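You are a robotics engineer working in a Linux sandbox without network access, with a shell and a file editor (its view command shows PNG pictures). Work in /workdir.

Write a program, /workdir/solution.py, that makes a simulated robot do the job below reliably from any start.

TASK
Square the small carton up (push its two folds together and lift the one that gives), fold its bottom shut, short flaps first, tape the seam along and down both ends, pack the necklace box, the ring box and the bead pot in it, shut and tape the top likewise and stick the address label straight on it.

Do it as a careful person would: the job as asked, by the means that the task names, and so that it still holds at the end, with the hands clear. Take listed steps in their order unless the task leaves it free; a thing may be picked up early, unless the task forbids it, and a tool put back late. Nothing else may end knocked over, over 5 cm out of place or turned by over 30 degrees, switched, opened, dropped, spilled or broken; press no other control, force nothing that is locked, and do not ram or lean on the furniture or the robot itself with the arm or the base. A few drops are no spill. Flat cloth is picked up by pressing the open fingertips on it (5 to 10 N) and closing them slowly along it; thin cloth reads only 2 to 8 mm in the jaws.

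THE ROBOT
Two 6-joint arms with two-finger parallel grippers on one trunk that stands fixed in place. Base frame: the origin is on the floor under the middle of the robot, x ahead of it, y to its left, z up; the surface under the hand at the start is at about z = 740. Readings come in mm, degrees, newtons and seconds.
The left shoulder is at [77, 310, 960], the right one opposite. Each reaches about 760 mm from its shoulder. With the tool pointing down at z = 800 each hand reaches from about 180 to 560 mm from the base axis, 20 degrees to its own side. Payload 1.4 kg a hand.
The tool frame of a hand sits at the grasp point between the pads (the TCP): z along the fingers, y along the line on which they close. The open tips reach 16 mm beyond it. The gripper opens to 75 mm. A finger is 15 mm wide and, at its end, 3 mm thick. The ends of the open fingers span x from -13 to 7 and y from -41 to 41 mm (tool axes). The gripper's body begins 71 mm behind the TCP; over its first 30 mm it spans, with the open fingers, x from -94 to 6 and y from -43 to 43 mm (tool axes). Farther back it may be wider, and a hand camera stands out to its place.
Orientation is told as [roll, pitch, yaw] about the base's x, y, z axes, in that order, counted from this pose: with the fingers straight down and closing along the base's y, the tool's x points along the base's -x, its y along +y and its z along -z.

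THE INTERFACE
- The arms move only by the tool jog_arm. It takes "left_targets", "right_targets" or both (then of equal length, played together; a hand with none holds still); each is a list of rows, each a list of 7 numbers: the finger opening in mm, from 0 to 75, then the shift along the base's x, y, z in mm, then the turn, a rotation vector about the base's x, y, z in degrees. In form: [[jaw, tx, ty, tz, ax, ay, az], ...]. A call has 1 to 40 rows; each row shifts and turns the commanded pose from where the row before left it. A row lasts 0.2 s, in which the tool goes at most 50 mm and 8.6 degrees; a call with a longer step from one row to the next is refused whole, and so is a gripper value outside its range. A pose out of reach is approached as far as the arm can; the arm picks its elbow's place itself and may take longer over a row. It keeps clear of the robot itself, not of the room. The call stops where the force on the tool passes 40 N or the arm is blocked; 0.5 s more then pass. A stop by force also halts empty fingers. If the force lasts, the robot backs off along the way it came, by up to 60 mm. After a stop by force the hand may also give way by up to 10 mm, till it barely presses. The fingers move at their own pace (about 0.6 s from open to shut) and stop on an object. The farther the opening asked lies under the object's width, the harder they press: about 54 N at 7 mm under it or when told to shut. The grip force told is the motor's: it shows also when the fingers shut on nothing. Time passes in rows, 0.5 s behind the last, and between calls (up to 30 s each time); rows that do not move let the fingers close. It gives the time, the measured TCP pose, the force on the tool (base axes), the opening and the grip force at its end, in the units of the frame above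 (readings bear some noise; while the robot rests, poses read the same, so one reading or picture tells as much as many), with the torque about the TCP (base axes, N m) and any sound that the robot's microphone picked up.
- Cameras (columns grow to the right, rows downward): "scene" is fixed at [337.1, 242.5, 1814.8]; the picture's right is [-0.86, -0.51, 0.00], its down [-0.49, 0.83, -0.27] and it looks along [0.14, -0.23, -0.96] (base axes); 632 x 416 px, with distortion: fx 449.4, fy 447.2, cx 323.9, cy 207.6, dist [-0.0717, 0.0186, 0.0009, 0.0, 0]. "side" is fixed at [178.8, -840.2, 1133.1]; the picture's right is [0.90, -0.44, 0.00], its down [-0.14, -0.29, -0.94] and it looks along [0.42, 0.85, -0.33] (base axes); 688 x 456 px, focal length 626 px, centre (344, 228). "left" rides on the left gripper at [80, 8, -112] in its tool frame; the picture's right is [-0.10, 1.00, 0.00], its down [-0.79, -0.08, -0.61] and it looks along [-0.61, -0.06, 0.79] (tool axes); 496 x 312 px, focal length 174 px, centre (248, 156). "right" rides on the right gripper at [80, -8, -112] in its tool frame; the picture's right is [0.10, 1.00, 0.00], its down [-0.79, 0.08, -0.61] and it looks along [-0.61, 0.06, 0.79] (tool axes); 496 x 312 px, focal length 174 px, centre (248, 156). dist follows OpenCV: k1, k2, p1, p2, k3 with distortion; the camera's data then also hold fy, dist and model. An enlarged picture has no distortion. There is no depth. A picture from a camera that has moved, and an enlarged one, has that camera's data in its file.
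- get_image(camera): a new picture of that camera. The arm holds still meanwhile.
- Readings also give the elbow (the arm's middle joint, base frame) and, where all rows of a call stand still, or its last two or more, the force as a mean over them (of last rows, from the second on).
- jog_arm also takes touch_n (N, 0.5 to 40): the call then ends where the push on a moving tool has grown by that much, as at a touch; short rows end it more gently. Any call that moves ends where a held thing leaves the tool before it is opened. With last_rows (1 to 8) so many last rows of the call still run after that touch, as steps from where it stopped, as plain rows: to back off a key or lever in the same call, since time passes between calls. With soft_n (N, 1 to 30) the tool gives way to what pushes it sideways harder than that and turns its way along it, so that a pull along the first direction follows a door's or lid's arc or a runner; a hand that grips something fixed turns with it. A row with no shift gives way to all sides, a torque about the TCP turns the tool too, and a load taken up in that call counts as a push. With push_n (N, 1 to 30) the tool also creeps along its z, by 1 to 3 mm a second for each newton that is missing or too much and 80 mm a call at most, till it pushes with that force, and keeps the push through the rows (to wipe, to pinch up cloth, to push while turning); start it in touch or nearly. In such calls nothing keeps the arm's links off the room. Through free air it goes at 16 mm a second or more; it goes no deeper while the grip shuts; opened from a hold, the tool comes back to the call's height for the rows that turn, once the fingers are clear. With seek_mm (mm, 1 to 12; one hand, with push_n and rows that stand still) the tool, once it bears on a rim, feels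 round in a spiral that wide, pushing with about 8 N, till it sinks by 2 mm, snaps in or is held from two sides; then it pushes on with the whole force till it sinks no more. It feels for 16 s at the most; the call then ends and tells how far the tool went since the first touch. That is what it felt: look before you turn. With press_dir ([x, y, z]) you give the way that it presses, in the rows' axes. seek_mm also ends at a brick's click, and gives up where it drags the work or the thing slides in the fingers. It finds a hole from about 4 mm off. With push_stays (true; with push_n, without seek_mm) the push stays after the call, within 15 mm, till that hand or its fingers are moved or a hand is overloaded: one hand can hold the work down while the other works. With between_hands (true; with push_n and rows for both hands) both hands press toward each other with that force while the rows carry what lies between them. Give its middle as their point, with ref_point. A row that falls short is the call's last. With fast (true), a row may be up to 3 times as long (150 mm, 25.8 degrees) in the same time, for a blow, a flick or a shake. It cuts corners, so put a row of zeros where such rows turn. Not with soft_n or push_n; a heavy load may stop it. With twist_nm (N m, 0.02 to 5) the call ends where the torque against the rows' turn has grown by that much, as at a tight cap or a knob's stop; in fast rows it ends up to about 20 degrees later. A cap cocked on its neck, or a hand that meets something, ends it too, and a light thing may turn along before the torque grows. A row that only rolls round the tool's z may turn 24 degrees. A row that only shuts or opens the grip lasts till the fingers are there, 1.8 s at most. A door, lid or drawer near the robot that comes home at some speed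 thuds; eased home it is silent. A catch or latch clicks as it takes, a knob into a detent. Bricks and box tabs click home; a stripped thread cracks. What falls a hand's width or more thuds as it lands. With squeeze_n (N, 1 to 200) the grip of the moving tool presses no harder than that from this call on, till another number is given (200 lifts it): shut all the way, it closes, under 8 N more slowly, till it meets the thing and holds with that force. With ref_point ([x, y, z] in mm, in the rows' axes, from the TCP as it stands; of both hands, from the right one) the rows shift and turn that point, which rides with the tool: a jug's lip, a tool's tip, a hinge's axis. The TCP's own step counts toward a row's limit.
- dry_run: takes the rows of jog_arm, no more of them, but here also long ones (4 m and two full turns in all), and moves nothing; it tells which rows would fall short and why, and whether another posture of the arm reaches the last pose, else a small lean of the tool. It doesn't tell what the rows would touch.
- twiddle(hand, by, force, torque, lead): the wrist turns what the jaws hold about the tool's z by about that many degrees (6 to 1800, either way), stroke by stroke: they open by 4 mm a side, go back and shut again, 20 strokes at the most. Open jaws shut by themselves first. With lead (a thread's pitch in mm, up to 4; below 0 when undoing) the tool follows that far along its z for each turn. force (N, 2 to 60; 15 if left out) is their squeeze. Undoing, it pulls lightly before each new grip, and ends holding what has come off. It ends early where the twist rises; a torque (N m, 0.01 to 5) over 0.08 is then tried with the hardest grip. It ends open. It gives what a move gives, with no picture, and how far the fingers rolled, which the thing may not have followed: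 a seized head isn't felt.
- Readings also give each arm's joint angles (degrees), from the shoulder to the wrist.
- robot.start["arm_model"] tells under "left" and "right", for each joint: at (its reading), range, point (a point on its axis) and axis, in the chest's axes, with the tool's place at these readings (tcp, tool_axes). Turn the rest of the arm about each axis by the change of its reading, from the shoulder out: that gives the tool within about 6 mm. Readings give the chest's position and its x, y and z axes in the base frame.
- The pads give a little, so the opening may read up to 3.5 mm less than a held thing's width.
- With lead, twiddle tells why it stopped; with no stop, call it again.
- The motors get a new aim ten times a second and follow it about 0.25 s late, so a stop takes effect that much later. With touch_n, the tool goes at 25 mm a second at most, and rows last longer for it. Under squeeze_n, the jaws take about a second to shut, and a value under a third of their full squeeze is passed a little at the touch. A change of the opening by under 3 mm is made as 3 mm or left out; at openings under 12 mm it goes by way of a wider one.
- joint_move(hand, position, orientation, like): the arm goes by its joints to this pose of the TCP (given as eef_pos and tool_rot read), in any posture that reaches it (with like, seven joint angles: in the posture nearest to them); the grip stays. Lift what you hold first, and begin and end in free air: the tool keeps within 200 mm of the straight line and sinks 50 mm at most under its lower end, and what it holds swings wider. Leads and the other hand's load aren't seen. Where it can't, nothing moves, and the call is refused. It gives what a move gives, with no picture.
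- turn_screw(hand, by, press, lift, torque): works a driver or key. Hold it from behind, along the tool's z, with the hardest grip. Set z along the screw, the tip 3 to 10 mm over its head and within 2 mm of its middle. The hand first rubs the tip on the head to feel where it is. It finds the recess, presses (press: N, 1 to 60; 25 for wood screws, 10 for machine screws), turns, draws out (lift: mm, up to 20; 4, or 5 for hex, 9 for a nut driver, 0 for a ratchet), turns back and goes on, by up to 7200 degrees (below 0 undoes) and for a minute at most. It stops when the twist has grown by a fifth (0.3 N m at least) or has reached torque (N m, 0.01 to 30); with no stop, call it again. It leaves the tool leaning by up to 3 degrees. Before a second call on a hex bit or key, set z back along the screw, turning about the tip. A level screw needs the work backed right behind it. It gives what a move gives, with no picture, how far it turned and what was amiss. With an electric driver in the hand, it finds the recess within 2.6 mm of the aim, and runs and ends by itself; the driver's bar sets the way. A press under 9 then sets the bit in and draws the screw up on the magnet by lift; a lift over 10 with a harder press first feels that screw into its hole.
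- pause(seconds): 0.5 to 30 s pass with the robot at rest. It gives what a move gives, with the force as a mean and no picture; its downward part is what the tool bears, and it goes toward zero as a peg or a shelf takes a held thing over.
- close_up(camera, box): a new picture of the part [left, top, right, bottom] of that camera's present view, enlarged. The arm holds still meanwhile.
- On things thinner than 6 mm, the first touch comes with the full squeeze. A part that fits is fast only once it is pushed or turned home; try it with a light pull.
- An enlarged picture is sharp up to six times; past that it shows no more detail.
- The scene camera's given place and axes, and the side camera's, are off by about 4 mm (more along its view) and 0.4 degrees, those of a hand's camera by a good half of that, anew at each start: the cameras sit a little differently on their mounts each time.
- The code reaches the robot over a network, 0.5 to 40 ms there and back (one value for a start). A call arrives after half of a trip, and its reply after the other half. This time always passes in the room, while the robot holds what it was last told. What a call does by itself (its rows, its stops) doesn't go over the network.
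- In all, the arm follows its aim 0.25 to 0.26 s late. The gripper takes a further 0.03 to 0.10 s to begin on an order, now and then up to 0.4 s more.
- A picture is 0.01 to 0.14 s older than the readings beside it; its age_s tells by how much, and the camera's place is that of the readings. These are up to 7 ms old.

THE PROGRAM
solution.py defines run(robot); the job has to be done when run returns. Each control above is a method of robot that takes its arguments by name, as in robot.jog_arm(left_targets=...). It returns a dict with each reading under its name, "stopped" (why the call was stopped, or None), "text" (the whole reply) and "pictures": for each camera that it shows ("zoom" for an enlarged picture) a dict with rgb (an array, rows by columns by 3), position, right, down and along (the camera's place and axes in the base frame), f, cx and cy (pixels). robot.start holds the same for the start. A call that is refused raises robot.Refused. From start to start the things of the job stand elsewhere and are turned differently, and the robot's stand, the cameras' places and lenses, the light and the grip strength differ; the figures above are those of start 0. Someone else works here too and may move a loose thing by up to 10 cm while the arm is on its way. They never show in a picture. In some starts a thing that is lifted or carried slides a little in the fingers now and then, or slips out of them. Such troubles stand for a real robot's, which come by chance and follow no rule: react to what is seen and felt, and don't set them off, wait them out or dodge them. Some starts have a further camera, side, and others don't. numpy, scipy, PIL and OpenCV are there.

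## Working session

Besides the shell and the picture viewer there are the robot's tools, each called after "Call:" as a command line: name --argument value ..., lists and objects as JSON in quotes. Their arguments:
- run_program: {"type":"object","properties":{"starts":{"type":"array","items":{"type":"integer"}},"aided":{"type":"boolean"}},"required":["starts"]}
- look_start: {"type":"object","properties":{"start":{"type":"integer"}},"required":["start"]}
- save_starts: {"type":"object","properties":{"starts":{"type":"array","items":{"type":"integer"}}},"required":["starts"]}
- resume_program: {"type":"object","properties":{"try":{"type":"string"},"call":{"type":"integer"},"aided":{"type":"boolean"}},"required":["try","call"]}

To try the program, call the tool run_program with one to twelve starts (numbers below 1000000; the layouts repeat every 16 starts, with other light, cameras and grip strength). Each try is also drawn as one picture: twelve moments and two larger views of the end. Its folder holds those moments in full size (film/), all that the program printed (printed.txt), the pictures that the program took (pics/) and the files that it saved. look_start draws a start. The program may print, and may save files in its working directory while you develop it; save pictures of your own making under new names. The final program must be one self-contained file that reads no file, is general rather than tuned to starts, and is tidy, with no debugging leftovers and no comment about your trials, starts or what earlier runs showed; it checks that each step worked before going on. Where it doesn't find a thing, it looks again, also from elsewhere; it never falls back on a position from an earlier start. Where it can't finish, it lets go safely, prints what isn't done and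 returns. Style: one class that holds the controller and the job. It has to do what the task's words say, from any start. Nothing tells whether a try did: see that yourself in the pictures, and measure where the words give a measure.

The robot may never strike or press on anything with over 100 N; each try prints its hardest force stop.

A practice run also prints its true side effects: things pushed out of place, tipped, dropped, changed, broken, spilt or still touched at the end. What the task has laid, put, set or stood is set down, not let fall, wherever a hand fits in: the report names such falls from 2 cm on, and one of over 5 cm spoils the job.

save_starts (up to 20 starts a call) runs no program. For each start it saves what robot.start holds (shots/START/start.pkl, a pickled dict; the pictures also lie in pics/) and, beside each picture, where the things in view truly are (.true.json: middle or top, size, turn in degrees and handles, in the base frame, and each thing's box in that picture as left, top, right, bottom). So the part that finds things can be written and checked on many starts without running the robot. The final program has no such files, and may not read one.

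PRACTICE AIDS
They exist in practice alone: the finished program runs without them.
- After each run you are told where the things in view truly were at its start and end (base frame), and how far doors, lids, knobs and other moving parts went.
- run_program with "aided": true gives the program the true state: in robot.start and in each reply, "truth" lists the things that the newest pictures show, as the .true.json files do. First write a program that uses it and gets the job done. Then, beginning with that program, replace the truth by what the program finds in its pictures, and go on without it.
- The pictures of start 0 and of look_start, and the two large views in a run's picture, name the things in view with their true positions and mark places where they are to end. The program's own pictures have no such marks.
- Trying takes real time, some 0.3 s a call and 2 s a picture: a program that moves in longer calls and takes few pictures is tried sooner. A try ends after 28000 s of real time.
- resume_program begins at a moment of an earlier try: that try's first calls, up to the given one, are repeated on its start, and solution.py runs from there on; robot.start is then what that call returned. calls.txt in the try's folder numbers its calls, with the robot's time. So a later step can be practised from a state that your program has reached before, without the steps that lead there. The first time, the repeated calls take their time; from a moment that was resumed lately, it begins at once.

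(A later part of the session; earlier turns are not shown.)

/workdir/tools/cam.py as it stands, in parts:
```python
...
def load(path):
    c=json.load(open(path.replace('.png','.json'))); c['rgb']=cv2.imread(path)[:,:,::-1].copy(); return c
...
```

```bash
cd /workdir; cat src/90_dev.py dev/t0.py dev/t1.py; cat mk.sh res.sh last.sh pics.sh
```

```text
# ======================================================================== development only
import os, pickle, json
np.set_printoptions(precision=1, suppress=True, linewidth=170)
_log = open('log.txt', 'w')
def log(*a): print(*a, file=_log, flush=True)
class _P(pickle.Pickler):
    def persistent_id(self, o):
        if isinstance(o, type) and globals().get(o.__name__) is o and o.__module__ == Packer.__module__: return o.__name__
class _U(pickle.Unpickler):
    def persistent_load(self, n): return globals()[n]
class Dev(Packer):
    def __init__(self, robot):
        self.n = 0; self.truth = {}; self.cams = dict(robot.start.get('pictures') or {})
        super().__init__(robot); self.note(robot.start)
    def note(self, r):
        for t in r.get('truth') or []: self.truth[t['name']] = dict(t, n=self.n)
    def call(self, name, **kw):
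        self.n += 1; r = super().call(name, **kw); self.note(r)
        if name == 'get_image': self.cams[kw['camera']] = r['pictures'][kw['camera']]
        if name == 'jog_arm':
            for l in r['text'].split('\n'):
                if l and not l.startswith(('time_s', 'left_', 'right_', 'chest', 'truth', 'stops so far')) and 'joints allow' not in l: log(f'   !#{self.n}', l[:230])
        return r
    def move(self, left=None, right=None, **kw):
        for h, ws in (('left', left), ('right', right)):
            for w in ([] if ws is None else [ws] if isinstance(ws, Way) else ws):
                q, sl = joints_for(h, w.p, w.R)
                if sl < 1.5: log(f'   IK#{self.n+1}', h, w.p, q, round(sl, 1))
        ok = super().move(left, right, **kw)
        if not ok and self.strict and 'touch_n' not in kw: raise Trouble('stopped')
        return ok
    strict = True
    def show(self, tag='', hands=SIDE):
        for h in hands:
            p, R = self.pose(h); w = self.way[h]
            log(f"#{self.n} {tag} {h[0]} tip={self.tip(h)} err={p+R@TIP-w.p-w.R@TIP} dr={np.linalg.norm(turn_vector(R@w.R.T)):.1f} F={-np.array(self.read[h+'_ft_force'])} want={w.force} w={self.read[h+'_width']}")
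    def pic(self, cam): return self.call('get_image', camera=cam)['pictures'][cam]
    def peek(self, cam, P, size):
        if cam not in self.cams: self.pic(cam)
        c = self.cams[cam]; d = P - c['position']; z = d @ c['along']; u = c['cx'] + c['f'] * (d @ c['right']) / z; v = c['cy'] + c['f'] * (d @ c['down']) / z
        k = c['f'] * size / 2 / z; H, W = c['rgb'].shape[:2]
        return self.call('close_up', camera=cam, box=[int(max(0, u - k * W / H)), int(max(0, v - k)), int(min(W, u + k * W / H)), int(min(H, v + k))])['pictures']['zoom']
    def ang(self):
        T = self.truth; g = lambda n: T.get('small carton ' + n, {}).get('now'); c = T.get('small carton', {})
        return f"c={c.get('centre')} yaw={c.get('yaw')} tilt={c.get('tilt')} wall={g('left wall')} bot(lrfb)={[g(x+' bottom flap') for x in ('left','right','front','back')]} top={[g(x+' top flap') for x in ('left','right','front','back')]}"
    def save(self, name, **kw):
        _P(open(f'/workdir/ck/{name}.pkl', 'wb')).dump(({k: v for k, v in self.__dict__.items() if k != 'robot'}, kw)); log('CHECKPOINT', name, os.path.basename(os.getcwd()), self.n)
    def restore(self, name):
        d, kw = _U(open(f'/workdir/ck/{name}.pkl', 'rb')).load(); self.__dict__.update(d); return kw
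    def true_frame(self):
        """centre of the wall ring, seam direction (left wall to right wall), direction to the top flaps"""
        T = {k[13:]: np.array(t['centre']) for k, t in self.truth.items() if k.startswith('small carton') and 'centre' in t and t['n'] == self.n}
        P = {k[13:]: np.array(t['pivot']) for k, t in self.truth.items() if k.endswith('flap') and t['n'] == self.n}
        M = {'': (0, 0, -71.7), 'back wall': (0, 0, 71.7), 'left wall': (-101.7, 0, 0), 'right wall': (101.7, 0, 0)}
        a = [M[k] for k in M if k in T]; b = [T[k] for k in M if k in T]
        for k, p in P.items():
            s, e, _ = k.split(); m = M['' if s == 'front' else s + ' wall']; a.append((m[0], (47 if s in ('left', 'right') else 50.5) * (1 if e == 'top' else -1), m[2])); b.append(p)
        a, b = np.array(a, float), np.array(b, float); R = Rotation.align_vectors(b - b.mean(0), a - a.mean(0))[0].as_matrix()
        return b.mean(0) - R @ a.mean(0), R[:, 0], R[:, 1]
    def wall(self, P):
        self.peek('side' if 'side' in self.cams else 'scene', P, 350); return self.truth['small carton left wall']['now']
    def at_wall(self, o, ex, z=-40):
        P = o - ex * 104 + Z * z; R = axes(-Z * cos(20) + ex * sin(20), -ex)
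        self.move(self.swing('left', touch(P - ex * 40 + Z * 40, R, 75))); self.pic('left'); self.peek('left', P, 160)
def square(c):
    t=c.truth['small carton']; o=vec(*t['centre'][:2],740); Q=turn(Z,t['yaw']+90); ex=-Q@Y
    RL=lambda lean:Q@turn(Y,-10)@turn(X,-lean)@DOWN; RR=lambda over:Q@turn(Y,-15)@turn(X,-5-over)@DOWN
    a=o-ex*115; b=o+ex*255
    c.move(touch(a+Z*100,RL(38)),touch(b+Z*100,RR(0)))
    c.move(touch(a+Z*8,RL(38)),touch(b+Z*8,RR(0)),speed=100)
    c.move(touch(a,RL(38),push=-5*Z),touch(b,RR(0),push=-2*Z),speed=25)
    a=o-ex*101+Z; b=o+ex*243
    c.move(touch(a,RL(38),push=ex*8-Z*5),touch(b,RR(0),push=-ex*8-Z),speed=30)
    def arc(th,F,V=0):
        d=ex*(204+140*cos(th))+Z*(140*sin(th)-3); u=unit(d)
        return touch(a,RL(np.interp(th,[60,105],[38,48])),push=u*F-Z*(6+F*.1)),touch(a+d,RR(min(th,100)*.05),push=-u*F-Z*V)
    c.move(*arc(11,9),speed=40); d0=np.linalg.norm(c.tip('left')-c.tip('right'))
    c.move(*arc(11,26),speed=60,rest=2)
    c.move(*zip(*[arc(*w) for w in ((14,18),(22,11),(40,8))]),speed=60,rest=1); log('shortened',d0-np.linalg.norm(c.tip('left')-c.tip('right')))
    c.move(*zip(*[arc(*w) for w in ((60,4),(75,2),(90,2),(70,1),(50,0),(28,0))]),speed=100)
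    RN=Q@turn(Y,-15)@turn(X,35)@DOWN
    def notch(th,H,V,off=NONE): return touch(o+ex*(48+140*cos(th))+Z*(8+140*sin(th))+off,RN,45,-ex*H-Z*V,at=vec(0,22,16))
    B=o+ex*(103+140*cos(33))+Z*(5+140*sin(33)); over=lambda k:touch(B-RN[:,2]*k,RN,70)
    c.move(right=[c.shifted('right',ex*30),over(40)],speed=150); log('rest',c.wall(o))
    c.move(right=over(-20),speed=80)
    c.move(touch(a,RL(38),push=ex*4-Z*6),[notch(*w) for w in ((33,1,0),(45,2,0),(65,2,1),(80,2,3),(92,2,6))],speed=80)
    c.move([c.slack('left'),touch(a-RL(38)[:,2]*220,RL(38))])
    c.move(right=[notch(*w) for w in ((105,1,6),(120,0,5),(131,0,6))],speed=80,rest=2)
    c.peek('side',o+ex*50+Z*50,350); log(135,c.ang()); c.show(hands=['right'])
    c.move(right=[notch(120,0,1),notch(105,0,0),notch(90,0,0,ex*3),notch(80,0,0,Z*6+ex*10),notch(80,0,0,Z*50+ex*40)],speed=60)
    c.peek('side',o+ex*50+Z*50,350); log('free',c.ang())
def slide(c,goal,yaw1):
    t=c.truth['small carton']; o=vec(*t['centre'][:2],740); yaw0=t['yaw']
    def ways(s,gap,h,F,V):
        yaw=yaw0+(yaw1-yaw0)*s; ex=vec(cos(yaw),sin(yaw),0); f=np.cross(Z,ex); p=o+(vec(*goal,740)-o)*s+ex*70
        u,half=(ex,174) if yaw0<-45 else (-f,126); Q=turn(Z,heading(u)+90)@turn(Y,-15)
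        return touch(p-u*(half+gap)+Z*h,Q@turn(X,-8)@DOWN,0,u*F-Z*V),touch(p+u*(half+gap)+Z*h,Q@turn(X,8)@DOWN,0,-u*F-Z*V)
    c.move(*ways(0,14,90,0,0)); c.move(*ways(0,14,8,0,0),speed=100); c.move(*ways(0,14,0,0,4),speed=25); c.move(*ways(0,0,0,6,4),speed=40); c.show('held')
    c.move(*zip(*[ways(s,0,0,6,3) for s in (.25,.5,.75,1)]),speed=80,rest=1); c.show('slid'); c.move(*zip(ways(1,0,1,0,0),ways(1,20,5,0,0),ways(1,20,60,0,0)),speed=80)
    c.peek('side',vec(*goal,740),400); log(c.ang())
def flip(c,o,ex,h0,h1,goal,yaw1,sense=1):
    """turn by 90 about the seam; sense 1: the top goes away from the robot"""
    yaw0=heading(ex)
    def ways(a,centre,gap,F):
        yaw=yaw0+(yaw1-yaw0)*a/90; ex=vec(cos(yaw),sin(yaw),0); f=np.cross(Z,ex); ax=-ex
        p=48+a if sense>0 else 138-a
        z=cos(65)*(turn(ax,p)@f)+sin(65)*ex
        RR=turn(ax,-20)@turn(f,38)@np.column_stack([-f,ax,-Z])
        return touch(centre-ex*(103.5+gap),axes(z,-ex),60,ex*F,at=vec(-7,0,16)),touch(centre+ex*(103.5+gap)+Z*6,RR,0,-ex*F,at=vec(3,3,16))
    c0=vec(*o[:2],740+h0); c1=vec(*goal[:2],740+h1)
    L,R=ways(0,c0+Z*120,40,0); c.move(c.swing('left',L),c.swing('right',R))
    c.move(*zip(ways(0,c0,25,0),ways(0,c0,8,0)),speed=120); c.move(*ways(0,c0,0,7),speed=30,rest=1); c.show('held'); c.peek('side',c0,400); log(c.ang())
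    def at(a):
        p=c0+(c1-c0)*a/90; p[2]=740+h0*cos(a)+h1*sin(a)+16; return ways(a,p,0,7)
    for a in (0,7,15,30,45,60,75,90):
        c.move(*at(a),speed=60); c.peek('side',c0+Z*30,400); log(a,c.ang()[:70]); c.show()
        if c.truth['small carton']['centre'][2]<745 and a>5: return
    c.move(*ways(90,c1-Z*2,0,7),speed=30); c.move(*zip(ways(90,c1,0,0),ways(90,c1,15,0)),speed=60); c.move(*zip(ways(90,c1,40,0),ways(90,c1+Z*140,60,0)),speed=150); c.peek('side',c0,400); log('set',c.ang())
def stand(c,o,ex,goal,yaw1):
    """lying on its side -> on its far flaps"""
    yaw0=heading(ex)
    def way(a,centre,jaw,back=0):
        yaw=yaw0+(yaw1-yaw0)*min(a,90)/90; ex=vec(cos(yaw),sin(yaw),0); f=np.cross(Z,ex); T=turn(-ex,a)
        return touch(centre+T@(-f*(102+back)+Z*(72+back*.25)-ex*20),turn(-ex,a+15)@axes(cos(60)*f+sin(60)*ex,f),jaw,at=vec(0,0,12))
    c0=vec(*o[:2],740+73); c1=vec(*goal,740+122.5)
    c.move(c.swing('left',way(0,c0+Z*90,50,50)),c.swing('right',touch(vec(330,-380,980),turn(Y,-20)@DOWN)))
    c.move([way(0,c0,50,45),way(0,c0,50)],speed=100,rest=1); c.show('at',['left']); c.peek('side',c0,400)
    c.move(way(0,c0,0),rest=4); c.show('shut',['left']); c.peek('side',c0,400); log(c.ang())
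    def at(a):
        p=c0+(c1-c0)*a/90; p[2]=740+73*cos(a)+122.5*sin(a)+np.interp(a,[0,20,90],[10,25,25]); return way(a,p,0)
    for aa in ((0,15,30,45),(60,75,90)):
        c.move([at(a) for a in aa],speed=120); c.peek('side',c0+Z*50,400); log(aa[-1],c.ang()); c.show('',['left'])
    c.move(way(90,c1,0),speed=30,rest=2); c.peek('side',c0+Z*50,400); log('down',c.ang())
    c.move(way(90,c1,50),rest=2); c.move([way(90,c1,50,60),way(90,c1,50,100)]); c.peek('side',c0+Z*50,400); log('free',c.ang())
def stand(c,o,ex,goal,yaw1):
    """lying on its side -> on its far flaps; keeps the pinch"""
    yaw0=heading(ex)
    def way(a,centre,jaw,back=0):
        yaw=yaw0+(yaw1-yaw0)*min(a,90)/90; ex=vec(cos(yaw),sin(yaw),0); f=np.cross(Z,ex); T=turn(-ex,a)
        return touch(centre+T@(-f*(102+back)+Z*(72+back*.1)-ex*20),turn(-ex,a+15*(1-a/90))@axes(cos(60)*f+sin(60)*ex,f),jaw,at=vec(0,0,12))
    c0=vec(*o[:2],740+73); c1=vec(*goal,740+122.5)
    c.move(c.swing('left',way(0,c0+Z*90,50,50)),c.swing('right',touch(vec(330,-380,980),turn(Y,-20)@DOWN)))
    c.move([way(0,c0,50,45),way(0,c0,50)],speed=100,rest=1)
    c.move(way(0,c0,0),rest=4); c.show('shut',['left'])
    def at(a):
        p=c0+(c1-c0)*a/90; p[2]=740+73*cos(a)+122.5*sin(a)+np.interp(a,[0,20,90],[10,25,20]); return way(a,p,0)
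    c.move([at(a) for a in range(0,91,15)],speed=120)
    c.move(way(90,c1,0)._replace(force=-4*Z),speed=30,rest=2); c.peek('side',c0+Z*50,400); log('down',c.ang()); c.show('',['left'])
def hinges(c,end='bottom'):
    T=c.truth; PL,PR=(vec(*T[f'small carton {s} {end} flap']['pivot']) for s in ('left','right')); ex=unit((PR-PL)*vec(1,1,0)); return PL,PR,ex,np.cross(Z,ex)
def top(c,end='bottom'):
    PL,PR,ex,f=hinges(c,end); return (PL+PR)/2+Z*7,ex,f
def longs(c,o,ex,f,steps=((0,1),(10,5),(20,7.5),(30,7.5),(45,6),(60,5),(75,5))):
    RL=axes(turn(ex,-18)@(-Z*cos(40)+ex*sin(40)),-ex); RR=axes(turn(ex,35)@-Z,-ex)
    def ways(a,r=54,F=0,up=0):
        out=[]
        for s,R in ((-1,RL),(1,RR)):
            d=s*f*sin(a)+Z*cos(a); n=s*f*cos(a)-Z*sin(a)
            out.append(touch(o-Z*3.5-s*f*70+d*r-n*6+Z*up-s*ex*-max(0,a-45)*.5,R,0,n*F))
        return out
    L,R=ways(-18,55,0,50); c.move(c.swing('left',L),c.swing('right',R)); c.move(*ways(-18,55),speed=100,rest=1); c.show('at')
    for a,F in steps:
        c.move(*ways(a,55,F),speed=40,rest=1); c.peek('side' if a!=45 else 'scene',o,400); log(a,c.ang()[:-20],-vec(*c.read['right_ft_force']))
    c.move(*zip(*[ways(a,55,0) for a in (60,40,20)]),speed=60); c.move(*ways(10,55,0,40)); c.peek('side',o,400); log('free',c.ang())
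def hold(c,o,ex,f,at=-55,V=12):
    R=axes(-Z*cos(35)+ex*sin(35),-ex); w=lambda h,jaw,F=0:touch(o+ex*at+Z*h,R,jaw,-Z*F)
    c.move(c.swing('left',w(70,75)),c.swing('right',touch(vec(380,-450,920),turn(Y,-20)@DOWN,50)))
    c.move([w(40,75),w(20,75,6),w(12,50,8),w(0,40,V)],speed=40,rest=2); c.peek('side',o,400); log('held',c.ang()); c.show('',['left'])
def grip(beta,flip,X):
    z=vec(sin(beta),cos(beta),0); y=-Z if flip else Z
    return vec(X,8,35),np.column_stack([np.cross(y,z),y,z])
def gun_axes(sx,e):
    Xg=sx*cos(e)-Z*sin(e); Yg=np.cross(Z,sx); return np.column_stack([Xg,Yg,np.cross(Xg,Yg)])
def gun_rest(t):
    Q=turn(Z,t['yaw']); return vec(*t['centre'])+Q@vec(142,-52,0),np.column_stack([Q@X,-Z,Q@Y])
def gun_way(g,roller,G,push=NONE,W=4.7,jaw=0):
    p=roller+G@g[0]; return Way(p,G@g[1],jaw,push+W*Z,(np.cross(roller-p,push)+np.cross(roller+G@vec(-130,0,45)-p,W*Z))/1000)
def take_gun(c):
    c.pic('right'); o,G=gun_rest(c.truth['red tape gun']); g=grip(10,0,-195); w=lambda h,jaw,W=0,G=G,o=o:gun_way(g,o+Z*h,G,W=W,jaw=jaw)
    c.move(right=c.swing('right',w(70,55))); c.move(right=w(-2,55),speed=100); c.move(right=w(-2,0),rest=4); c.move(right=w(22,0,4.7),speed=50)
    G2=turn(Z,35)@G; o2=o+G@g[0]-G2@g[0]; c.move(right=w(22,0,4.7,G2,o2)); c.move(right=w(0,0,2,G2,o2),speed=30); c.move(right=w(0,55,0,G2,o2),rest=3); c.move(right=w(80,55,0,G2,o2))
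    c.pic('right'); o,G=gun_rest(c.truth['red tape gun']); g=grip(15,1,-190); w=lambda h,jaw,W=0:gun_way(g,o+Z*h,G,W=W,jaw=jaw)
    c.move(right=c.swing('right',w(80,55))); c.move(right=w(-3,55),speed=100); c.move(right=w(-3,0),rest=4); c.show('grip',['right'])
    c.pic('right'); o,G=gun_rest(c.truth['red tape gun']); p,R=c.pose('right'); g=(G.T@(p-o),G.T@R); log('g',g[0],turn_vector(g[1]@grip(15,1,0)[1].T))
    c.move(right=gun_way(g,o+Z*120,G),speed=100); return g
def longs(c,o,ex,f):
    RH=axes(turn(ex,33)@-Z,-f); hold=lambda h:touch(o-f*12+Z*h,RH,75)
    def pinch(s,a,jaw,V=0,back=0,M=0):
        T=turn(ex,s*a); z=-Z*cos(72)+ex*sin(72); R=T@axes(z,-Z)
        w=touch(o-Z*3.5+s*f*70+T@(Z*54+s*f*2-z*back)-ex*82,R,jaw,-Z*V,at=vec(0,0,12)); return w._replace(torque=w.torque+s*ex*M)
    c.move(c.swing('left',pinch(1,0,45,0,60)),c.swing('right',hold(110))); c.move(pinch(1,0,45),hold(-10),speed=100,rest=1); c.peek('scene',o,400); log('at',c.ang()[:-20]); c.show()
    c.move(pinch(1,0,0),rest=3); c.move(pinch(1,0,0,7),speed=40)
    c.move([pinch(1,a,0,7,0,M) for a,M in ((15,.3),(30,.15),(45,0))],speed=60,spin=30,rest=1); c.peek('side',o,400); log(45,c.ang()[:-20]); c.show()
    c.move(right=[touch(o-f*30+Z*110,RH,75),touch(vec(380,-450,1000),turn(Y,-20)@DOWN,50)])
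    c.move([pinch(1,a,0,5) for a in (60,84)],speed=60,spin=30,rest=2); c.peek('side',o,400); log(80,c.ang()[:-20]); c.show('',['left'])
    c.move([pinch(1,60,0,3),pinch(1,42,0,0)]); c.move(pinch(1,42,40),rest=1); c.move(pinch(1,42,40,0,45)); c.peek('scene',o,400); log('free',c.ang()[:-20])
    c.move([pinch(-1,0,45,0,45),pinch(-1,0,45)],speed=120,rest=1); c.move(pinch(-1,0,0),rest=3); c.move(pinch(-1,0,0,7),speed=40)
    c.move([pinch(-1,a,0,V,0,M) for a,V,M in ((15,7,.3),(30,7,.15),(45,7,0),(60,5,0),(84,5,0))],speed=60,spin=30,rest=2); c.peek('side',o,400); log(80,c.ang()[:-20]); c.show('',['left'])
    c.move([pinch(-1,60,0,3),pinch(-1,42,0,0)]); c.move(pinch(-1,42,30),rest=1); c.move(pinch(-1,42,30,0,45)); c.peek('scene',o,400); log('free',c.ang()[:-20])
class Tape:
    def __init__(s,c,g,o,ex): s.c,s.g,s.o,s.ex,s.f=c,g,o,ex,np.cross(Z,ex); s.seen=set(c.truth)
    def at(t,s,e,F,gap=0,drag=0,side=0):
        """s: path length from the right edge (below 0: down the first wall)"""
        arc=19; o,ex,f=t.o,t.ex,t.f
        if s<0: P,n=o+ex*103.5+Z*s,ex
        elif s<arc: P,n=o+ex*103.5,ex*cos(90*s/arc)+Z*sin(90*s/arc)
        elif s<arc+207: P,n=o+ex*(103.5-s+arc),Z
        elif s<2*arc+207: a=90*(s-arc-207)/arc; P,n=o-ex*103.5,Z*cos(a)-ex*sin(a)
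        else: P,n=o-ex*103.5-Z*(s-2*arc-207),-ex
        return gun_way(t.g,P+n*(12+gap)+f*side,gun_axes(ex,e),-n*F+np.cross(n,f)*drag)
    def go(t,tag,ways,left=None,cam='side',**kw):
        c,g,o,ex,f=t.c,t.g,t.o,t.ex,t.f
        ok=c.move(left,ways,**{'speed':40,'rest':1,**kw}); p,R=c.pose('right'); G=R@g[1].T; d=p-G@g[0]-o; F=-vec(*c.read['right_ft_force'])-Z*4.7
        if cam: c.peek(cam,o+ex*(d@ex)*.6,260)
        log(tag,ok,f'roller al={d@ex:.0f} f={d@f:.0f} z={d[2]:.0f} e={np.degrees(np.arctan2(-G[2,0],G[:,0]@ex)):.0f} F={F@ex:.1f},{F@f:.1f},{F[2]:.1f}',c.ang()[:-26] if cam else '')
        for k in set(c.truth)-t.seen: log('   NEW',c.truth[k])
#!/bin/bash
cd /workdir; cat src/[0-8]*.py src/90_dev.py "$@" > solution.py; python3 -m py_compile solution.py
#!/bin/bash
cd /workdir; rm -f view/a.png; cut -c1-260 $(./last.sh)/log.txt | awk '/IK#/{if(!(($1) in s)){s[$1]=1;print};next}{print}'; [ -n "$1" ] && ./pics.sh "$@" 2>/dev/null; true
#!/bin/bash
ls -d /workdir/runs/* | sort -V | tail -1
#!/bin/bash
# pics.sh cols scale [grep pattern] [run]
cd /workdir; R=${4:-$(./last.sh)}; python3 tools/mont.py view/a.png $1 $2 $(ls $R/pics/*.png | grep -v /000_ | grep -E "${3:-.}")
```

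```bash
cd /workdir; cat dev/t2.py dev/t3.py
```

```text
def park_gun(c,g,centre=(549,-513),yaw=40):
    o,G=gun_rest({'centre':[*centre,769],'yaw':yaw}); w=lambda h,jaw=0,W=4.7:gun_way(g,o+Z*h,G,W=W,jaw=jaw)
    c.move(right=c.swing('right',w(120))); c.move(right=w(15),speed=100); c.move(right=w(0,0,2),speed=25,rest=1); c.move(right=w(0,55,0),rest=3); c.move(right=w(90,55,0))
def flip(c,o,ex,goal,yaw1):
    yaw0=heading(ex); H=(105,73.5,70)
    def place(s):
        yaw=yaw0+(yaw1-yaw0)*min(s,1); return o+(goal-o)*min(s,1),vec(cos(yaw),sin(yaw),0)
    def ways(k,a,up,gap,F,gapR=None):
        p,ex=place(k+a/90); f=np.cross(Z,ex); p=vec(p[0],p[1],740+H[k]*cos(a)+H[k+1]*sin(a)+up)
        z=cos(63)*(turn(-ex,48+a)@f)+sin(63)*ex; RR=turn(ex,50)@turn(f,30)@np.column_stack([-f,-ex,-Z])
        return touch(p-ex*(103.5+gap),axes(z,-ex),56,ex*F,at=vec(-7,0,16)),touch(p+ex*(103.5+(gap if gapR is None else gapR)),RR,0,-ex*F,at=vec(0,3,16))
    L,R=ways(0,0,110,40,0); c.move(c.swing('left',L),c.swing('right',R))
    for k in (0,1):
        c.move(*zip(ways(k,0,0,30,0),ways(k,0,0,8,0)),speed=120); c.move(*ways(k,0,0,0,7),speed=30,rest=1); c.show('held'); c.peek('side',goal,400); log(c.ang()[:60])
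        c.move(*ways(k,0,14,0,7),speed=50)
        for aa in ((15,30,45),(60,75,90)):
            c.move(*zip(*[ways(k,a,14,0,7) for a in aa]),speed=80,spin=30); c.peek('side',goal+Z*30,400); log(aa[-1],c.ang()[:60]); c.show()
        c.move(*ways(k,90,-3,0,7),speed=30,rest=1); c.move(*zip(ways(k,90,0,0,0),ways(k,90,0,30,0)),speed=60); c.peek('side',goal,400); log('set',c.ang())
    c.move(*ways(1,90,140,60,0),speed=150)
def flip(c,o,ex,goal,yaw1):
    yaw0=heading(ex)
    def ways(s,a,up,gap,F):
        yaw=yaw0+(yaw1-yaw0)*s; p=o+(goal-o)*s; ex=vec(cos(yaw),sin(yaw),0); f=np.cross(Z,ex); p=vec(p[0],p[1],740+110*cos(a)+73.5*sin(a)+up)
        lean=np.interp(yaw,[-72,-55,-45],[48,36,28]); tilt=np.interp(yaw,[-72,-50],[42,56])
        z=cos(63)*(turn(-ex,48+a)@f)+sin(63)*ex; RR=turn(ex,tilt)@turn(f,lean)@np.column_stack([-f,-ex,-Z])
        return touch(p-ex*(103.5+gap),axes(z,-ex),56,ex*F,at=vec(-7,0,16)),touch(p+ex*(103.5+gap),RR,0,-ex*F,at=vec(0,3,16))
    L,R=ways(0,0,90,30,0); c.move(c.swing('left',L),c.swing('right',R))
    c.move(*zip(ways(0,0,0,20,0),ways(0,0,0,8,0)),speed=120); c.move(*ways(0,0,0,0,4),speed=30,rest=1); c.show('held'); c.peek('side',goal,400); log(c.ang()[:60])
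    c.move(*zip(*[ways(s,0,2,0,4) for s in (.25,.5,.75,1)]),speed=60,rest=1); c.move(*ways(1,0,0,6,0),speed=60); c.move(*ways(1,0,0,0,8),speed=40,rest=1);  c.show('held'); c.peek('side',goal,400); log(c.ang()[:60])
    c.move(*ways(1,0,14,0,8),speed=50)
    for aa in ((15,30,45),(60,75,90)):
        c.move(*zip(*[ways(1,a,14,0,8) for a in aa]),speed=80,spin=30); c.peek('side',goal+Z*30,400); log(aa[-1],c.ang()[:60]); c.show()
    c.move(*ways(1,90,-3,0,8),speed=30,rest=1); c.move(*zip(ways(1,90,0,0,0),ways(1,90,0,30,0)),speed=60); c.peek('side',goal,400); log('set',c.ang())
    c.move(*ways(1,90,140,50,0),speed=150)
def stand(c,o,ex,goal,yaw1,h1=122.5):
    yaw0=heading(ex)
    def way(a,centre,jaw,back=0):
        yaw=yaw0+(yaw1-yaw0)*min(a,90)/90; ex=vec(cos(yaw),sin(yaw),0); f=np.cross(Z,ex); T=turn(-ex,a)
        return touch(centre+T@(-f*(102+back)+Z*(72+back*.1)-ex*20),turn(-ex,a+15*(1-a/90))@axes(cos(60)*f+sin(60)*ex,f),jaw,at=vec(0,0,12))
    c0=vec(*o[:2],740+73); c1=vec(*goal,740+h1)
    c.move(c.swing('left',way(0,c0+Z*90,50,50)),c.swing('right',touch(vec(330,-380,980),turn(Y,-20)@DOWN)))
    c.move([way(0,c0,50,45),way(0,c0,50)],speed=100,rest=1)
    c.move(way(0,c0,0),rest=4); c.show('shut',['left'])
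    def at(a):
        p=c0+(c1-c0)*a/90; p[2]=740+73*cos(a)+h1*sin(a)+np.interp(a,[0,20,90],[10,25,20]); return way(a,p,0)
    c.move([at(a) for a in range(0,91,15)],speed=120); c.peek('side',c0+Z*50,400); log('air',c.ang()[:60])
    c.move(way(90,c1,0)._replace(force=-2*Z),speed=30,rest=2); c.peek('side',c0+Z*50,400); log('down',c.ang()); c.show('',['left'])
    c.move(way(90,c1,50),rest=2); c.move(c.shifted('left',Z*70))
def roll(c,p,ex,lift,goal,yaw1,h1,lean,F=5):
    """p: the axle's middle"""
    yaw0=heading(ex)
    def ways(s,h,gap,F):
        yaw=yaw0+(yaw1-yaw0)*s; q=p+(vec(*goal,0)-p)*s; ex=vec(cos(yaw),sin(yaw),0); f=np.cross(Z,ex); q[2]=740+h
        RL=axes(vec(cos(-62),sin(-62),0)*cos(42)-Z*sin(42),-Z); RR=turn(ex,55)@turn(f,min(lean,-yaw-15))@np.column_stack([-f,-ex,-Z])
        return touch(q-ex*(103.5+gap),RL,0,ex*F,at=vec(-7,0,16)),touch(q+ex*(103.5+gap),RR,0,-ex*F,at=vec(0,3,16))
    h0=p[2]-740
    if np.linalg.norm(c.tip('left')-p)>200:
        L,R=ways(0,h0+70,15,0); c.move(c.swing('left',L),c.swing('right',R))
    c.move(*zip(ways(0,h0,20,0),ways(0,h0,8,0)),speed=120); c.move(*ways(0,h0,0,F),speed=30,rest=1); c.show('held'); c.peek('side',p,400); log(c.ang()[:60])
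    c.move(*ways(.3,(h0+lift)/2,0,F),speed=40); c.peek('side',p,400); log('half',c.ang()[:60])
    c.move(*ways(1,lift,0,F),speed=40,rest=4); c.peek('side',p,400); log('up',c.ang()[:60])
    c.move(*ways(1,h1-3,0,F),speed=30,rest=1); c.move(*zip(ways(1,h1,0,0),ways(1,h1,20,0)),speed=60); c.peek('side',p,400); log('set',c.ang())
    return ways
def chuck(p,yaw,gap,F,lean=40):
    ex=vec(cos(yaw),sin(yaw),0); f=np.cross(Z,ex); lean=min(lean,np.interp(yaw,[-70,-52,-30],[46,35,15])); hd=min(yaw,-58)
    RL=axes(vec(cos(hd),sin(hd),0)*cos(35)-Z*sin(35),-f); RR=turn(ex,np.interp(yaw,[-70,-50],[45,55]))@turn(f,lean)@np.column_stack([-f,-ex,-Z])
    return touch(p-ex*(103.5+gap),RL,0,ex*F,at=vec(0,3,16)),touch(p+ex*(103.5+gap),RR,0,-ex*F,at=vec(0,3,16))
def carry(c,p,yaw,q,yaw1,F=5,**kw):
    c.move(*zip(*[chuck(p+(q-p)*s,yaw+(yaw1-yaw)*s,0,F) for s in (.25,.5,.75,1)]),**{'speed':50,**kw})
def seize(c,p,yaw,F=5):
    c.move(*zip(chuck(p,yaw,18,0),chuck(p,yaw,8,0)),speed=120); c.move(*chuck(p,yaw,0,F),speed=30,rest=1)
def unhand(c,p,yaw): c.move(*zip(chuck(p,yaw,0,0),chuck(p,yaw,18,0)),speed=60)
def roll(c,p,yaw,lift,q,yaw1):
    seize(c,p,yaw); c.show('held'); c.peek('side',p,400); log(c.ang()[:60]); m=(p+q)/2; m[2]=740+lift
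    carry(c,p,yaw,m,yaw,speed=40,rest=4); c.peek('side',p,400); log('up',c.ang()[:60]); c.show()
    carry(c,m,yaw,vec(*q[:2],m[2]-20),yaw1); c.move(*chuck(q-Z*3,yaw1,0,5),speed=30,rest=1); c.show(); unhand(c,q,yaw1); c.peek('side',p,400); log('set',c.ang()[:60])
def roll(c,o,yaw,F=8):
    f=vec(-sin(yaw),cos(yaw),0); at=lambda s,h:vec(*(o+f*s)[:2],740+h)
    seize(c,at(-38,128),yaw,F); c.show('held')
    c.move(*zip(*[chuck(at(s,h),yaw,0,F) for s,h in ((-38,160),(-38,177),(-15,168),(10,152),(28,132),(40,110))]),speed=50,rest=1); c.show('down'); c.peek('side',o,400); log(c.ang()[:60])
    unhand(c,at(40,111),yaw); c.move(*chuck(at(40,190),yaw,25,0))
def grasp_axes(x,tilt=0,lean=0):
    """camera side towards the level direction x; tilt>0: the hand leans away from the camera's side"""
    R=axes(-Z,x); return turn(R[:,0],lean)@turn(R[:,1],tilt)@R
def best_grip(hand,P,yaws,tilts=(0,-10,-20,-30,-40,10,20,30,40)):
    best=None
    for yaw in yaws:
        for t in tilts:
            R=grasp_axes(vec(cos(yaw),sin(yaw),0),t); s=min(joints_for(hand,touch(P+Z*h,R).p,R)[1] for h in (0,80)); sc=min(s,15)-abs(t)*.1
            if best is None or sc>best[0]: best=(sc,yaw,t,R)
    return best
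def relay(c,name,spot,yaw1):
    c.pic('scene'); t=c.truth[name]; h=t['size'][2]; P=vec(*t['centre'][:2],740+max(6,h-22)); step={'necklace box':180,'ring box':90,'bead pot':15}[name]
    sc,yaw,tilt,R=best_grip('left',P,t['yaw']+np.arange(0,360,step)); log(name,P,sc,yaw,tilt)
    c.move(c.swing('left',touch(P+Z*110,R,75))); c.move(touch(P,R,75),speed=100,rest=1); c.move(touch(P,R,0),rest=5,squeeze_n=15); c.show('grip',['left'])
    Q=vec(*spot,P[2]); sc,y2,_,R2=best_grip('left',Q,yaw1+np.arange(0,360,step),[tilt]); log(sc,y2)
    c.move(touch(P+Z*70,R)); c.move(c.swing('left',touch(Q+Z*70,R2))+[touch(Q+Z*8,R2)]); c.move(touch(Q-Z,R2),speed=30,rest=1); c.move(touch(Q,R2,75),rest=3); c.move(touch(Q+Z*110,R2,75))
    c.move(c.swing('left',touch(vec(330,330,930),turn(Y,-20)@DOWN,75)))
def put_in(c,name,o,ex,al,ff,tilt,lean,depth,sign,off):
    f=np.cross(Z,ex); c.pic('scene'); t=c.truth[name]; log(t['centre'],t['yaw']); h=t['size'][2]; w=t['size'][1]; P=vec(*t['centre'][:2],740+h-depth); step={'necklace box':180,'ring box':90,'bead pot':15}[name]
    yaw=-55+(t['yaw']+55+step/2)%step-step/2; R=grasp_axes(vec(cos(yaw),sin(yaw),0),tilt); high=vec(330,-20,P[2]+180); P=P-vec(cos(yaw),sin(yaw),0)*off
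    c.move(right=c.swing('right',touch(high,R,75))); c.move(right=[touch(P+Z*70,R,75),touch(P,R,75)],speed=120,rest=1); c.move(right=touch(P,R,0),rest=5,squeeze_n=15); c.show('grip',['right'])
    Q=vec(*o[:2],P[2]+8)+ex*(al-sign*off)+f*ff; R2=grasp_axes(sign*ex,tilt,sign*lean); up=unit(Z+turn(ex,lean)@Z)
    c.move(right=[touch(P+Z*70,R),touch(high,R)]); c.move(right=c.swing('right',touch(Q+up*190,R2)))
    c.move(right=touch(Q+up*60,R2),speed=60); c.peek('side',o+Z*60,400); c.show('in',['right']); c.move(right=touch(Q+Z*2,R2),speed=40,rest=1); c.show('down',['right']); c.peek('scene',o+Z*60,400); log(c.ang())
    c.move(right=touch(Q+Z*2,R2,w+14),rest=3); c.move(right=touch(Q+up*190,R2,w+14),speed=100); c.pic('right'); log(c.ang()); t=c.truth[name]; d=vec(*t['centre'])-o; log(name,d@ex,d@f,t['centre'][2],t['yaw'],t['tilt'])
    c.move(right=c.swing('right',touch(vec(330,-330,980),turn(Y,-20)@DOWN,75)))
def shorts(c,end,limit):
    PL,PR,ex,f=hinges(c,end); o=(PL+PR)/2
    def ways(a,r=58,F=0,up=0):
        out=[]
        for P,s,lean,tilt,off in ((PL,1,30,20,-14),(PR,-1,3,32,14)):
            R=axes(turn(ex,tilt)@(-Z*cos(lean)+s*ex*sin(lean)),-f); k=np.sign(R[:,1]@ex*-s)
            d=s*ex*sin(a)+Z*cos(a); n=s*ex*cos(a)-Z*sin(a)
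            out.append(touch(P+d*r-n*3+f*off+Z*up,R,36,n*F,at=vec(0,18*k,16)))
        return out
    L,R=ways(-15,55,0,60); c.move(c.swing('left',L),c.swing('right',R)); c.move(*ways(-15,58),speed=100,rest=1)
    c.move(*zip(*[ways(a,58,F) for a,F in ((0,1),(10,3.5),(20,5.5),(30,6),(45,6),(60,6),(75,6),(90,6),(105,5),(limit-10,5),(limit,6))]),speed=40,rest=1); c.peek('scene',o,400); log(c.ang()); c.show()
    c.move(*zip(*[ways(a,55,0) for a in (120,100,80,60,40)]),speed=60); c.move(*ways(30,55,0,50)); c.peek('side',o,400); log('free',c.ang())
def retake(c):
    c.pic('right'); o,G=gun_rest(c.truth['red tape gun']); g=grip(15,1,-190); w=lambda h,jaw,W=0:gun_way(g,o+Z*h,G,W=W,jaw=jaw)
    c.move(right=c.swing('right',w(80,55))); c.move(right=w(-3,55),speed=100); c.move(right=w(-3,0),rest=4,squeeze_n=200); c.show('grip',['right'])
    c.pic('right'); o,G=gun_rest(c.truth['red tape gun']); p,R=c.pose('right'); g=(G.T@(p-o),G.T@R); log('g',g[0],turn_vector(g[1]@grip(15,1,0)[1].T))
    c.move(right=gun_way(g,o+Z*120,G),speed=100); return g
def seam(c,g,o,ex):
    f=np.cross(Z,ex); t=Tape(c,g,o,ex); at,go=t.at,t.go
    R=axes(-Z*cos(38)+ex*sin(38),-ex); w=lambda al,h,jaw,F=0,H=0:touch(o+ex*al+Z*h,R,jaw,-Z*F+ex*H); A=10
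    c.move(c.swing('left',w(A,70,75))); c.move([w(A,40,75),w(A,20,75,6),w(A,12,50,8),w(A,0,40,13)],speed=50,rest=2); c.show('held',['left'])
    c.move(right=c.shifted('right',Z*100)); go('high',c.swing('right',at(-55,88,0,60)._replace(p=at(-55,88,0,60).p+Z*110)),speed=200,cam=None)
    go('near',at(-55,88,0,40),speed=150,cam='side')
    go('touch',[at(-55,88,0,6),at(-55,88,0)],speed=25,cam=None)
    go('press',[at(-55,88,5)],w(A,0,40,13,3),speed=60,cam=None)
    go('5N',[at(-15,88,5,0,2)])
    def roller():
        p,R=c.pose('right'); G=R@g[1].T; d=p-G@g[0]-o; return d@ex,d@f,d[2]
    for s,F in ((-8,4),(-2,3),(4,2.5),(8,2.5),(12,2.5),(16,2.5),(20,2.5)):
        c.move(w(A,0,40,13,F*.6),gun_way(g,o+ex*115.5+Z*s,gun_axes(ex,88),-ex*F+Z*2),speed=40,rest=1); log(s,np.array(roller()))
        if roller()[0]<105: break
    go('top',[at(24,88,7,0,2),at(48,88,8,0,2)],w(A,0,40,13,1))
    RL=axes(turn(Z,-30)@(-Z*cos(48)+ex*sin(48)),-Z); u=lambda h,F=0,H=0,out=0:touch(o+ex*10+f*(52+out)+Z*h,RL,0,-Z*F+ex*H)
    c.move([w(A,0,40),w(A,25,40),u(25,out=50)],speed=100)
    go('mid',[at(120,65,8,0,2),at(175,50,8,0,2)],cam='scene')
    c.move([u(25),u(5),u(0,11)],speed=40,rest=1)
    go('e',[at(175,36,6,0,1.5)],cam=None)
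    for s in range(181,260,5):
        go(s,[gun_way(g,o+ex*(122.5-s)+Z*12,gun_axes(ex,36),-Z*(6 if roller()[0]>-92 else 4.5)-ex*1.5)],cam=None)
        if roller()[2]<4: break
    wall=lambda z,F,e=36,drag=1.5:gun_way(g,o-ex*115.5+Z*z,gun_axes(ex,e),ex*F-Z*drag)
    go('in',[wall(-16,1.5)],cam=None); go('push',[wall(-18,6.5)],cam=None); go('down',[wall(-55,6.5)],cam='side')
    for e in (45,55): go(e,[wall(-55,5,e)],cam=None)
    go('off',[wall(-55,0,55,0),at(297,55,0,30)],cam=None)
    c.move(c.slack('left')); c.move(c.shifted('left',Z*40+f*40)); c.move(c.swing('left',touch(vec(420,200,950),turn(Y,-20)@DOWN,50)))
    c.move(right=c.shifted('right',Z*130)); c.move(right=c.swing('right',gun_way(g,vec(600,-420,960),gun_axes(vec(.9,-.44,0),30))))
```

```bash
cd /workdir; cat tools/cam.py tools/env.py dev/e30.py; ls shots/0 shots/0/pics; python3 -c "
import json
for t in json.load(open('shots/0/pics/000_left.true.json')): print(t)
" | cut -c1-330
```

```text
import numpy as np, cv2, json
def load(path):
    c=json.load(open(path.replace('.png','.json'))); c['rgb']=cv2.imread(path)[:,:,::-1].copy(); return c
def project(c,P):
    P=np.asarray(P,float); d=P-np.array(c['position'])
    z=d@np.array(c['along']); x=d@np.array(c['right'])/z; y=d@np.array(c['down'])/z
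    if c.get('dist') is not None:
        k1,k2,p1,p2,k3=c['dist']; r2=x*x+y*y; k=1+k1*r2+k2*r2*r2+k3*r2**3
        x,y=x*k+2*p1*x*y+p2*(r2+2*x*x), y*k+p1*(r2+2*y*y)+2*p2*x*y
    return np.stack([c['cx']+c['f']*x, c['cy']+c.get('fy',c['f'])*y],-1)
def ray(c,uv):
    u,v=uv; x=(u-c['cx'])/c['f']; y=(v-c['cy'])/c.get('fy',c['f'])
    if c.get('dist') is not None:
        K=np.array([[c['f'],0,c['cx']],[0,c['fy'],c['cy']],[0,0,1]])
        x,y=cv2.undistortPoints(np.array([[[u,v]]],float),K,np.array(c['dist'],float))[0,0]
    d=np.array(c['along'])+x*np.array(c['right'])+y*np.array(c['down']); return d/np.linalg.norm(d)
def onz(c,uv,z):
    d=ray(c,uv); p=np.array(c['position']); return p+d*(z-p[2])/d[2]
def top(c,z,x0,x1,y0,y1,res=2.0,grid=100):
    xs=np.arange(x1,x0,-res); ys=np.arange(y1,y0,-res)
    X,Y=np.meshgrid(xs,ys,indexing='ij'); uv=project(c,np.stack([X,Y,np.full_like(X,z)],-1)).astype(np.float32)-0.5
    im=cv2.remap(c['rgb'][:,:,::-1],uv[...,0],uv[...,1],cv2.INTER_LINEAR)
    if grid:
        o=im.copy()
        for x in range(int(np.ceil(x0/grid))*grid,int(x1),grid):
            r=int(round((x1-x)/res)); cv2.line(o,(0,r),(o.shape[1],r),(255,255,255),1); cv2.putText(im,str(x),(2,r-2),0,0.35,(0,255,255),1)
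        for y in range(int(np.ceil(y0/grid))*grid,int(y1),grid):
            r=int(round((y1-y)/res)); cv2.line(o,(r,0),(r,o.shape[0]),(255,255,255),1); cv2.putText(im,str(y),(r+2,im.shape[0]-4),0,0.35,(0,255,255),1)
        im=cv2.addWeighted(im,0.75,o,0.25,0)
    return im
import glob
src=''.join(open(f).read() for f in sorted(glob.glob('/workdir/src/[0-8]*.py')))
exec(src)
np.set_printoptions(precision=1, suppress=True, linewidth=170)
def run(robot):
    c=Dev(robot); c.strict=False
    c.move(c.swing('left',touch(vec(250,420,1020),turn(Y,-20)@DOWN,75)),c.swing('right',touch(vec(250,-480,1020),turn(Y,-20)@DOWN,75))); c.pic('scene')
    t=c.truth['address label']; l=vec(*t['centre']); out=[]
    for hand,P,R in (('left',l+vec(-130,0,90),axes(vec(.5,-.1,-1),-X)),('left',l+vec(-140,20,60),axes(vec(1,-.2,-.6),-Y)),('left',l+vec(-140,20,60),axes(vec(1,-.2,-.6),Y)),('right',vec(470,-90,900),axes(vec(1,.9,-.6),-Z))):
        if hand=='right': c.move(c.swing('left',touch(vec(250,420,1020),turn(Y,-20)@DOWN,75)))
        c.move(**{hand:c.swing(hand,touch(P,R,75))},rest=1); out.append(c.pic(hand))
    pickle.dump((t,out,c.cams['scene']),open('hc.pkl','wb'))
shots/0:
pics
start.pkl

shots/0/pics:
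000_left.json
000_left.png
000_left.true.json
000_right.json
000_right.png
000_right.true.json
000_scene.json
000_scene.png
000_scene.true.json
000_side.json
000_side.png
000_side.true.json
time_s
things
```

View /workdir/shots/0/pics/000_scene.png

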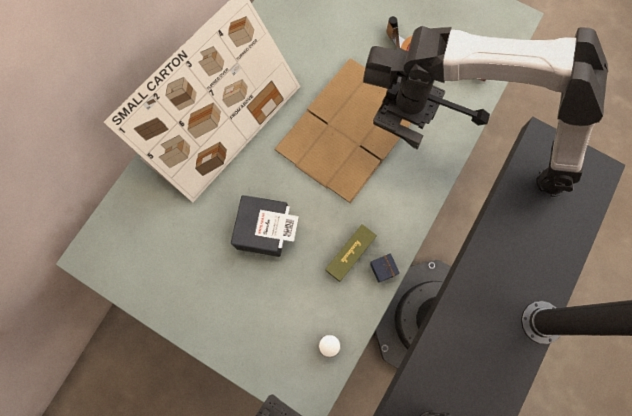

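```bash
cd /workdir; python3 -c "
import json
for t in json.load(open('shots/0/pics/000_scene.true.json'))['things']: print(t)
" | cut -c1-300; python3 -c "
import pickle
s=pickle.load(open('shots/0/start.pkl','rb')); print(s.keys()); print(s['arm_model']['left'])"
```

```text
{'name': 'small carton', 'centre': [552.0, -164.0, 742.0], 'size': [200.0, 101.0, 4.0], 'yaw': -96.0, 'tilt': 0, 'foot_top_z': [740.0, 743.0], 'box': [294, 146, 360, 189]}
{'name': 'necklace box', 'centre': [378.0, 56.0, 753.0], 'size': [140.0, 44.0, 26.0], 'yaw': 81.0, 'tilt': 0, 'foot_top_z': [740.0, 766.0], 'box': [325, 224, 377, 282]}
{'name': 'small carton inside', 'top': [508.0, -159.0, 813.0], 'size': [188.0, 128.0], 'yaw': -96.0}
{'name': 'ring box', 'centre': [292.0, 49.0, 758.0], 'size': [50.0, 50.0, 36.0], 'yaw': 53.0, 'tilt': 0, 'foot_top_z': [740.0, 776.0], 'box': [370, 253, 400, 282]}
{'name': 'bead pot', 'centre': [315.0, 266.0, 767.0], 'size': [48.0, 48.0, 55.0], 'yaw': 86.0, 'tilt': 0, 'foot_top_z': [740.0, 795.0], 'box': [318, 334, 340, 357]}
{'name': 'address label', 'centre': [554.0, 98.0, 815.0], 'size': [60.0, 90.0, 0.0], 'yaw': -69.0, 'tilt': 0, 'foot_top_z': [814.0, 816.0], 'box': [255, 210, 299, 241]}
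{'name': 'small carton back bottom flap', 'centre': [451.0, -294.0, 751.0], 'handles': [[420.0, -323.0, 751.0]], 'moves': 'turns', 'axis': [-0.11, -0.99, 0.0], 'pivot': [486.0, -298.0, 751.0], 'now': 0.0, 'shut_open': [90.0, 0.0], 'box': [360, 119, 412, 160]}
{'name': 'small carton front bottom flap', 'centre': [466.0, -155.0, 742.0], 'handles': [[443.0, -120.0, 742.0]], 'moves': 'turns', 'axis': [0.11, 0.99, 0.0], 'pivot': [502.0, -159.0, 742.0], 'now': 0.0, 'shut_open': [90.0, 0.0], 'box': [329, 145, 395, 203]}
{'name': 'small carton left bottom flap', 'centre': [473.0, -125.0, 748.0], 'handles': [[444.0, -145.0, 749.0]], 'moves': 'turns', 'axis': [-0.11, -0.99, 0.03], 'pivot': [509.0, -129.0, 748.0], 'now': 0.0, 'shut_open': [90.0, 0.0], 'box': [326, 146, 380, 202]}
{'name': 'small carton right bottom flap', 'centre': [452.0, -324.0, 744.0], 'handles': [[427.0, -299.0, 743.0]], 'moves': 'turns', 'axis': [0.11, 0.99, -0.03], 'pivot': [487.0, -328.0, 744.0], 'now': -0.0, 'shut_open': [90.0, 0.0]}
{'name': 'small carton back wall', 'centre': [537.0, -303.0, 751.0], 'moves': 'turns', 'axis': [-0.99, 0.11, 0.0], 'pivot': [526.0, -403.0, 749.0], 'now': 178.0, 'shut_open': [90.0, 0.0], 'box': [327, 82, 388, 146]}
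{'name': 'small carton left wall', 'centre': [555.0, -134.0, 748.0], 'moves': 'turns', 'axis': [-0.99, 0.11, 0.0], 'pivot': [548.0, -204.0, 749.0], 'now': 2.0, 'shut_open': [90.0, 0.0], 'box': [296, 125, 358, 187]}
{'name': 'small carton right wall', 'centre': [533.0, -333.0, 744.0], 'moves': 'turns', 'axis': [-0.99, 0.11, 0.0], 'pivot': [541.0, -264.0, 743.0], 'now': 2.0, 'shut_open': [90.0, 0.0]}
{'name': 'small carton back top flap', 'centre': [623.0, -313.0, 751.0], 'handles': [[650.0, -316.0, 751.0]], 'moves': 'turns', 'axis': [0.11, 0.99, 0.0], 'pivot': [587.0, -309.0, 751.0], 'now': 0.0, 'shut_open': [90.0, 0.0], 'box': [307, 57, 365, 124]}
{'name': 'small carton front top flap', 'centre': [638.0, -174.0, 742.0], 'handles': [[665.0, -177.0, 742.0]], 'moves': 'turns', 'axis': [-0.11, -0.99, 0.0], 'pivot': [602.0, -170.0, 742.0], 'now': 0.0, 'shut_open': [90.0, 0.0], 'box': [274, 110, 327, 165]}
{'name': 'small carton left top flap', 'centre': [637.0, -143.0, 748.0], 'handles': [[664.0, -146.0, 748.0]], 'moves': 'turns', 'axis': [0.11, 0.99, -0.03], 'pivot': [602.0, -139.0, 748.0], 'now': 0.0, 'shut_open': [90.0, 0.0], 'box': [275, 112, 328, 165]}
dict_keys(['stopped', 'text', 'time_s', 'left_eef_pos', 'left_tool_rot', 'left_ft_force', 'left_moment', 'left_width', 'left_grip_force', 'left_joint angles', 'left_elbow', 'right_eef_pos', 'right_tool_rot', 'right_ft_force', 'right_moment', 'right_width', 'right_grip_force', 'right_joint angles', 'right_elbow', 'chest position', 'chest axes', 'pictures', 'arm_model'])
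{'at': [-29.03, 4.7, 0.0, 99.62, 75.51, 91.15, -28.98], 'range': [[-148.0, 173.0], [-88.0, 118.0], [0.0, 0.0], [2.0, 175.0], [-88.0, 88.0], [2.0, 178.0], [-118.0, 118.0]], 'point': [[60.0, 300.0, -40.9], [77.5, 309.7, 0.0], [77.5, 309.7, 0.0], [96.4, 320.2, 263.1], [316.9, 442.6, 260.7], [351.7, 461.9, 186.8], [316.9, 443.4, 151.4]], 'axis': [[0.0, 0.0, -1.0], [-0.4853, 0.8744, 0.0], [0.0, 0.0, 0.0], [-0.4853, 0.8744, 0.0], [-0.4853, 0.8744, 0.0], [0.8744, 0.4853, 0.0032], [0.007, -0.019, 0.9998]], 'slides': [False, False, False, False, False, False, False], 'tcp': [272.0, 445.8, 20.7], 'tool_axes': [[-1.0, -0.001, 0.0069], [-0.0009, 0.9998, 0.0191], [-0.007, 0.019, -0.9998]]}
```

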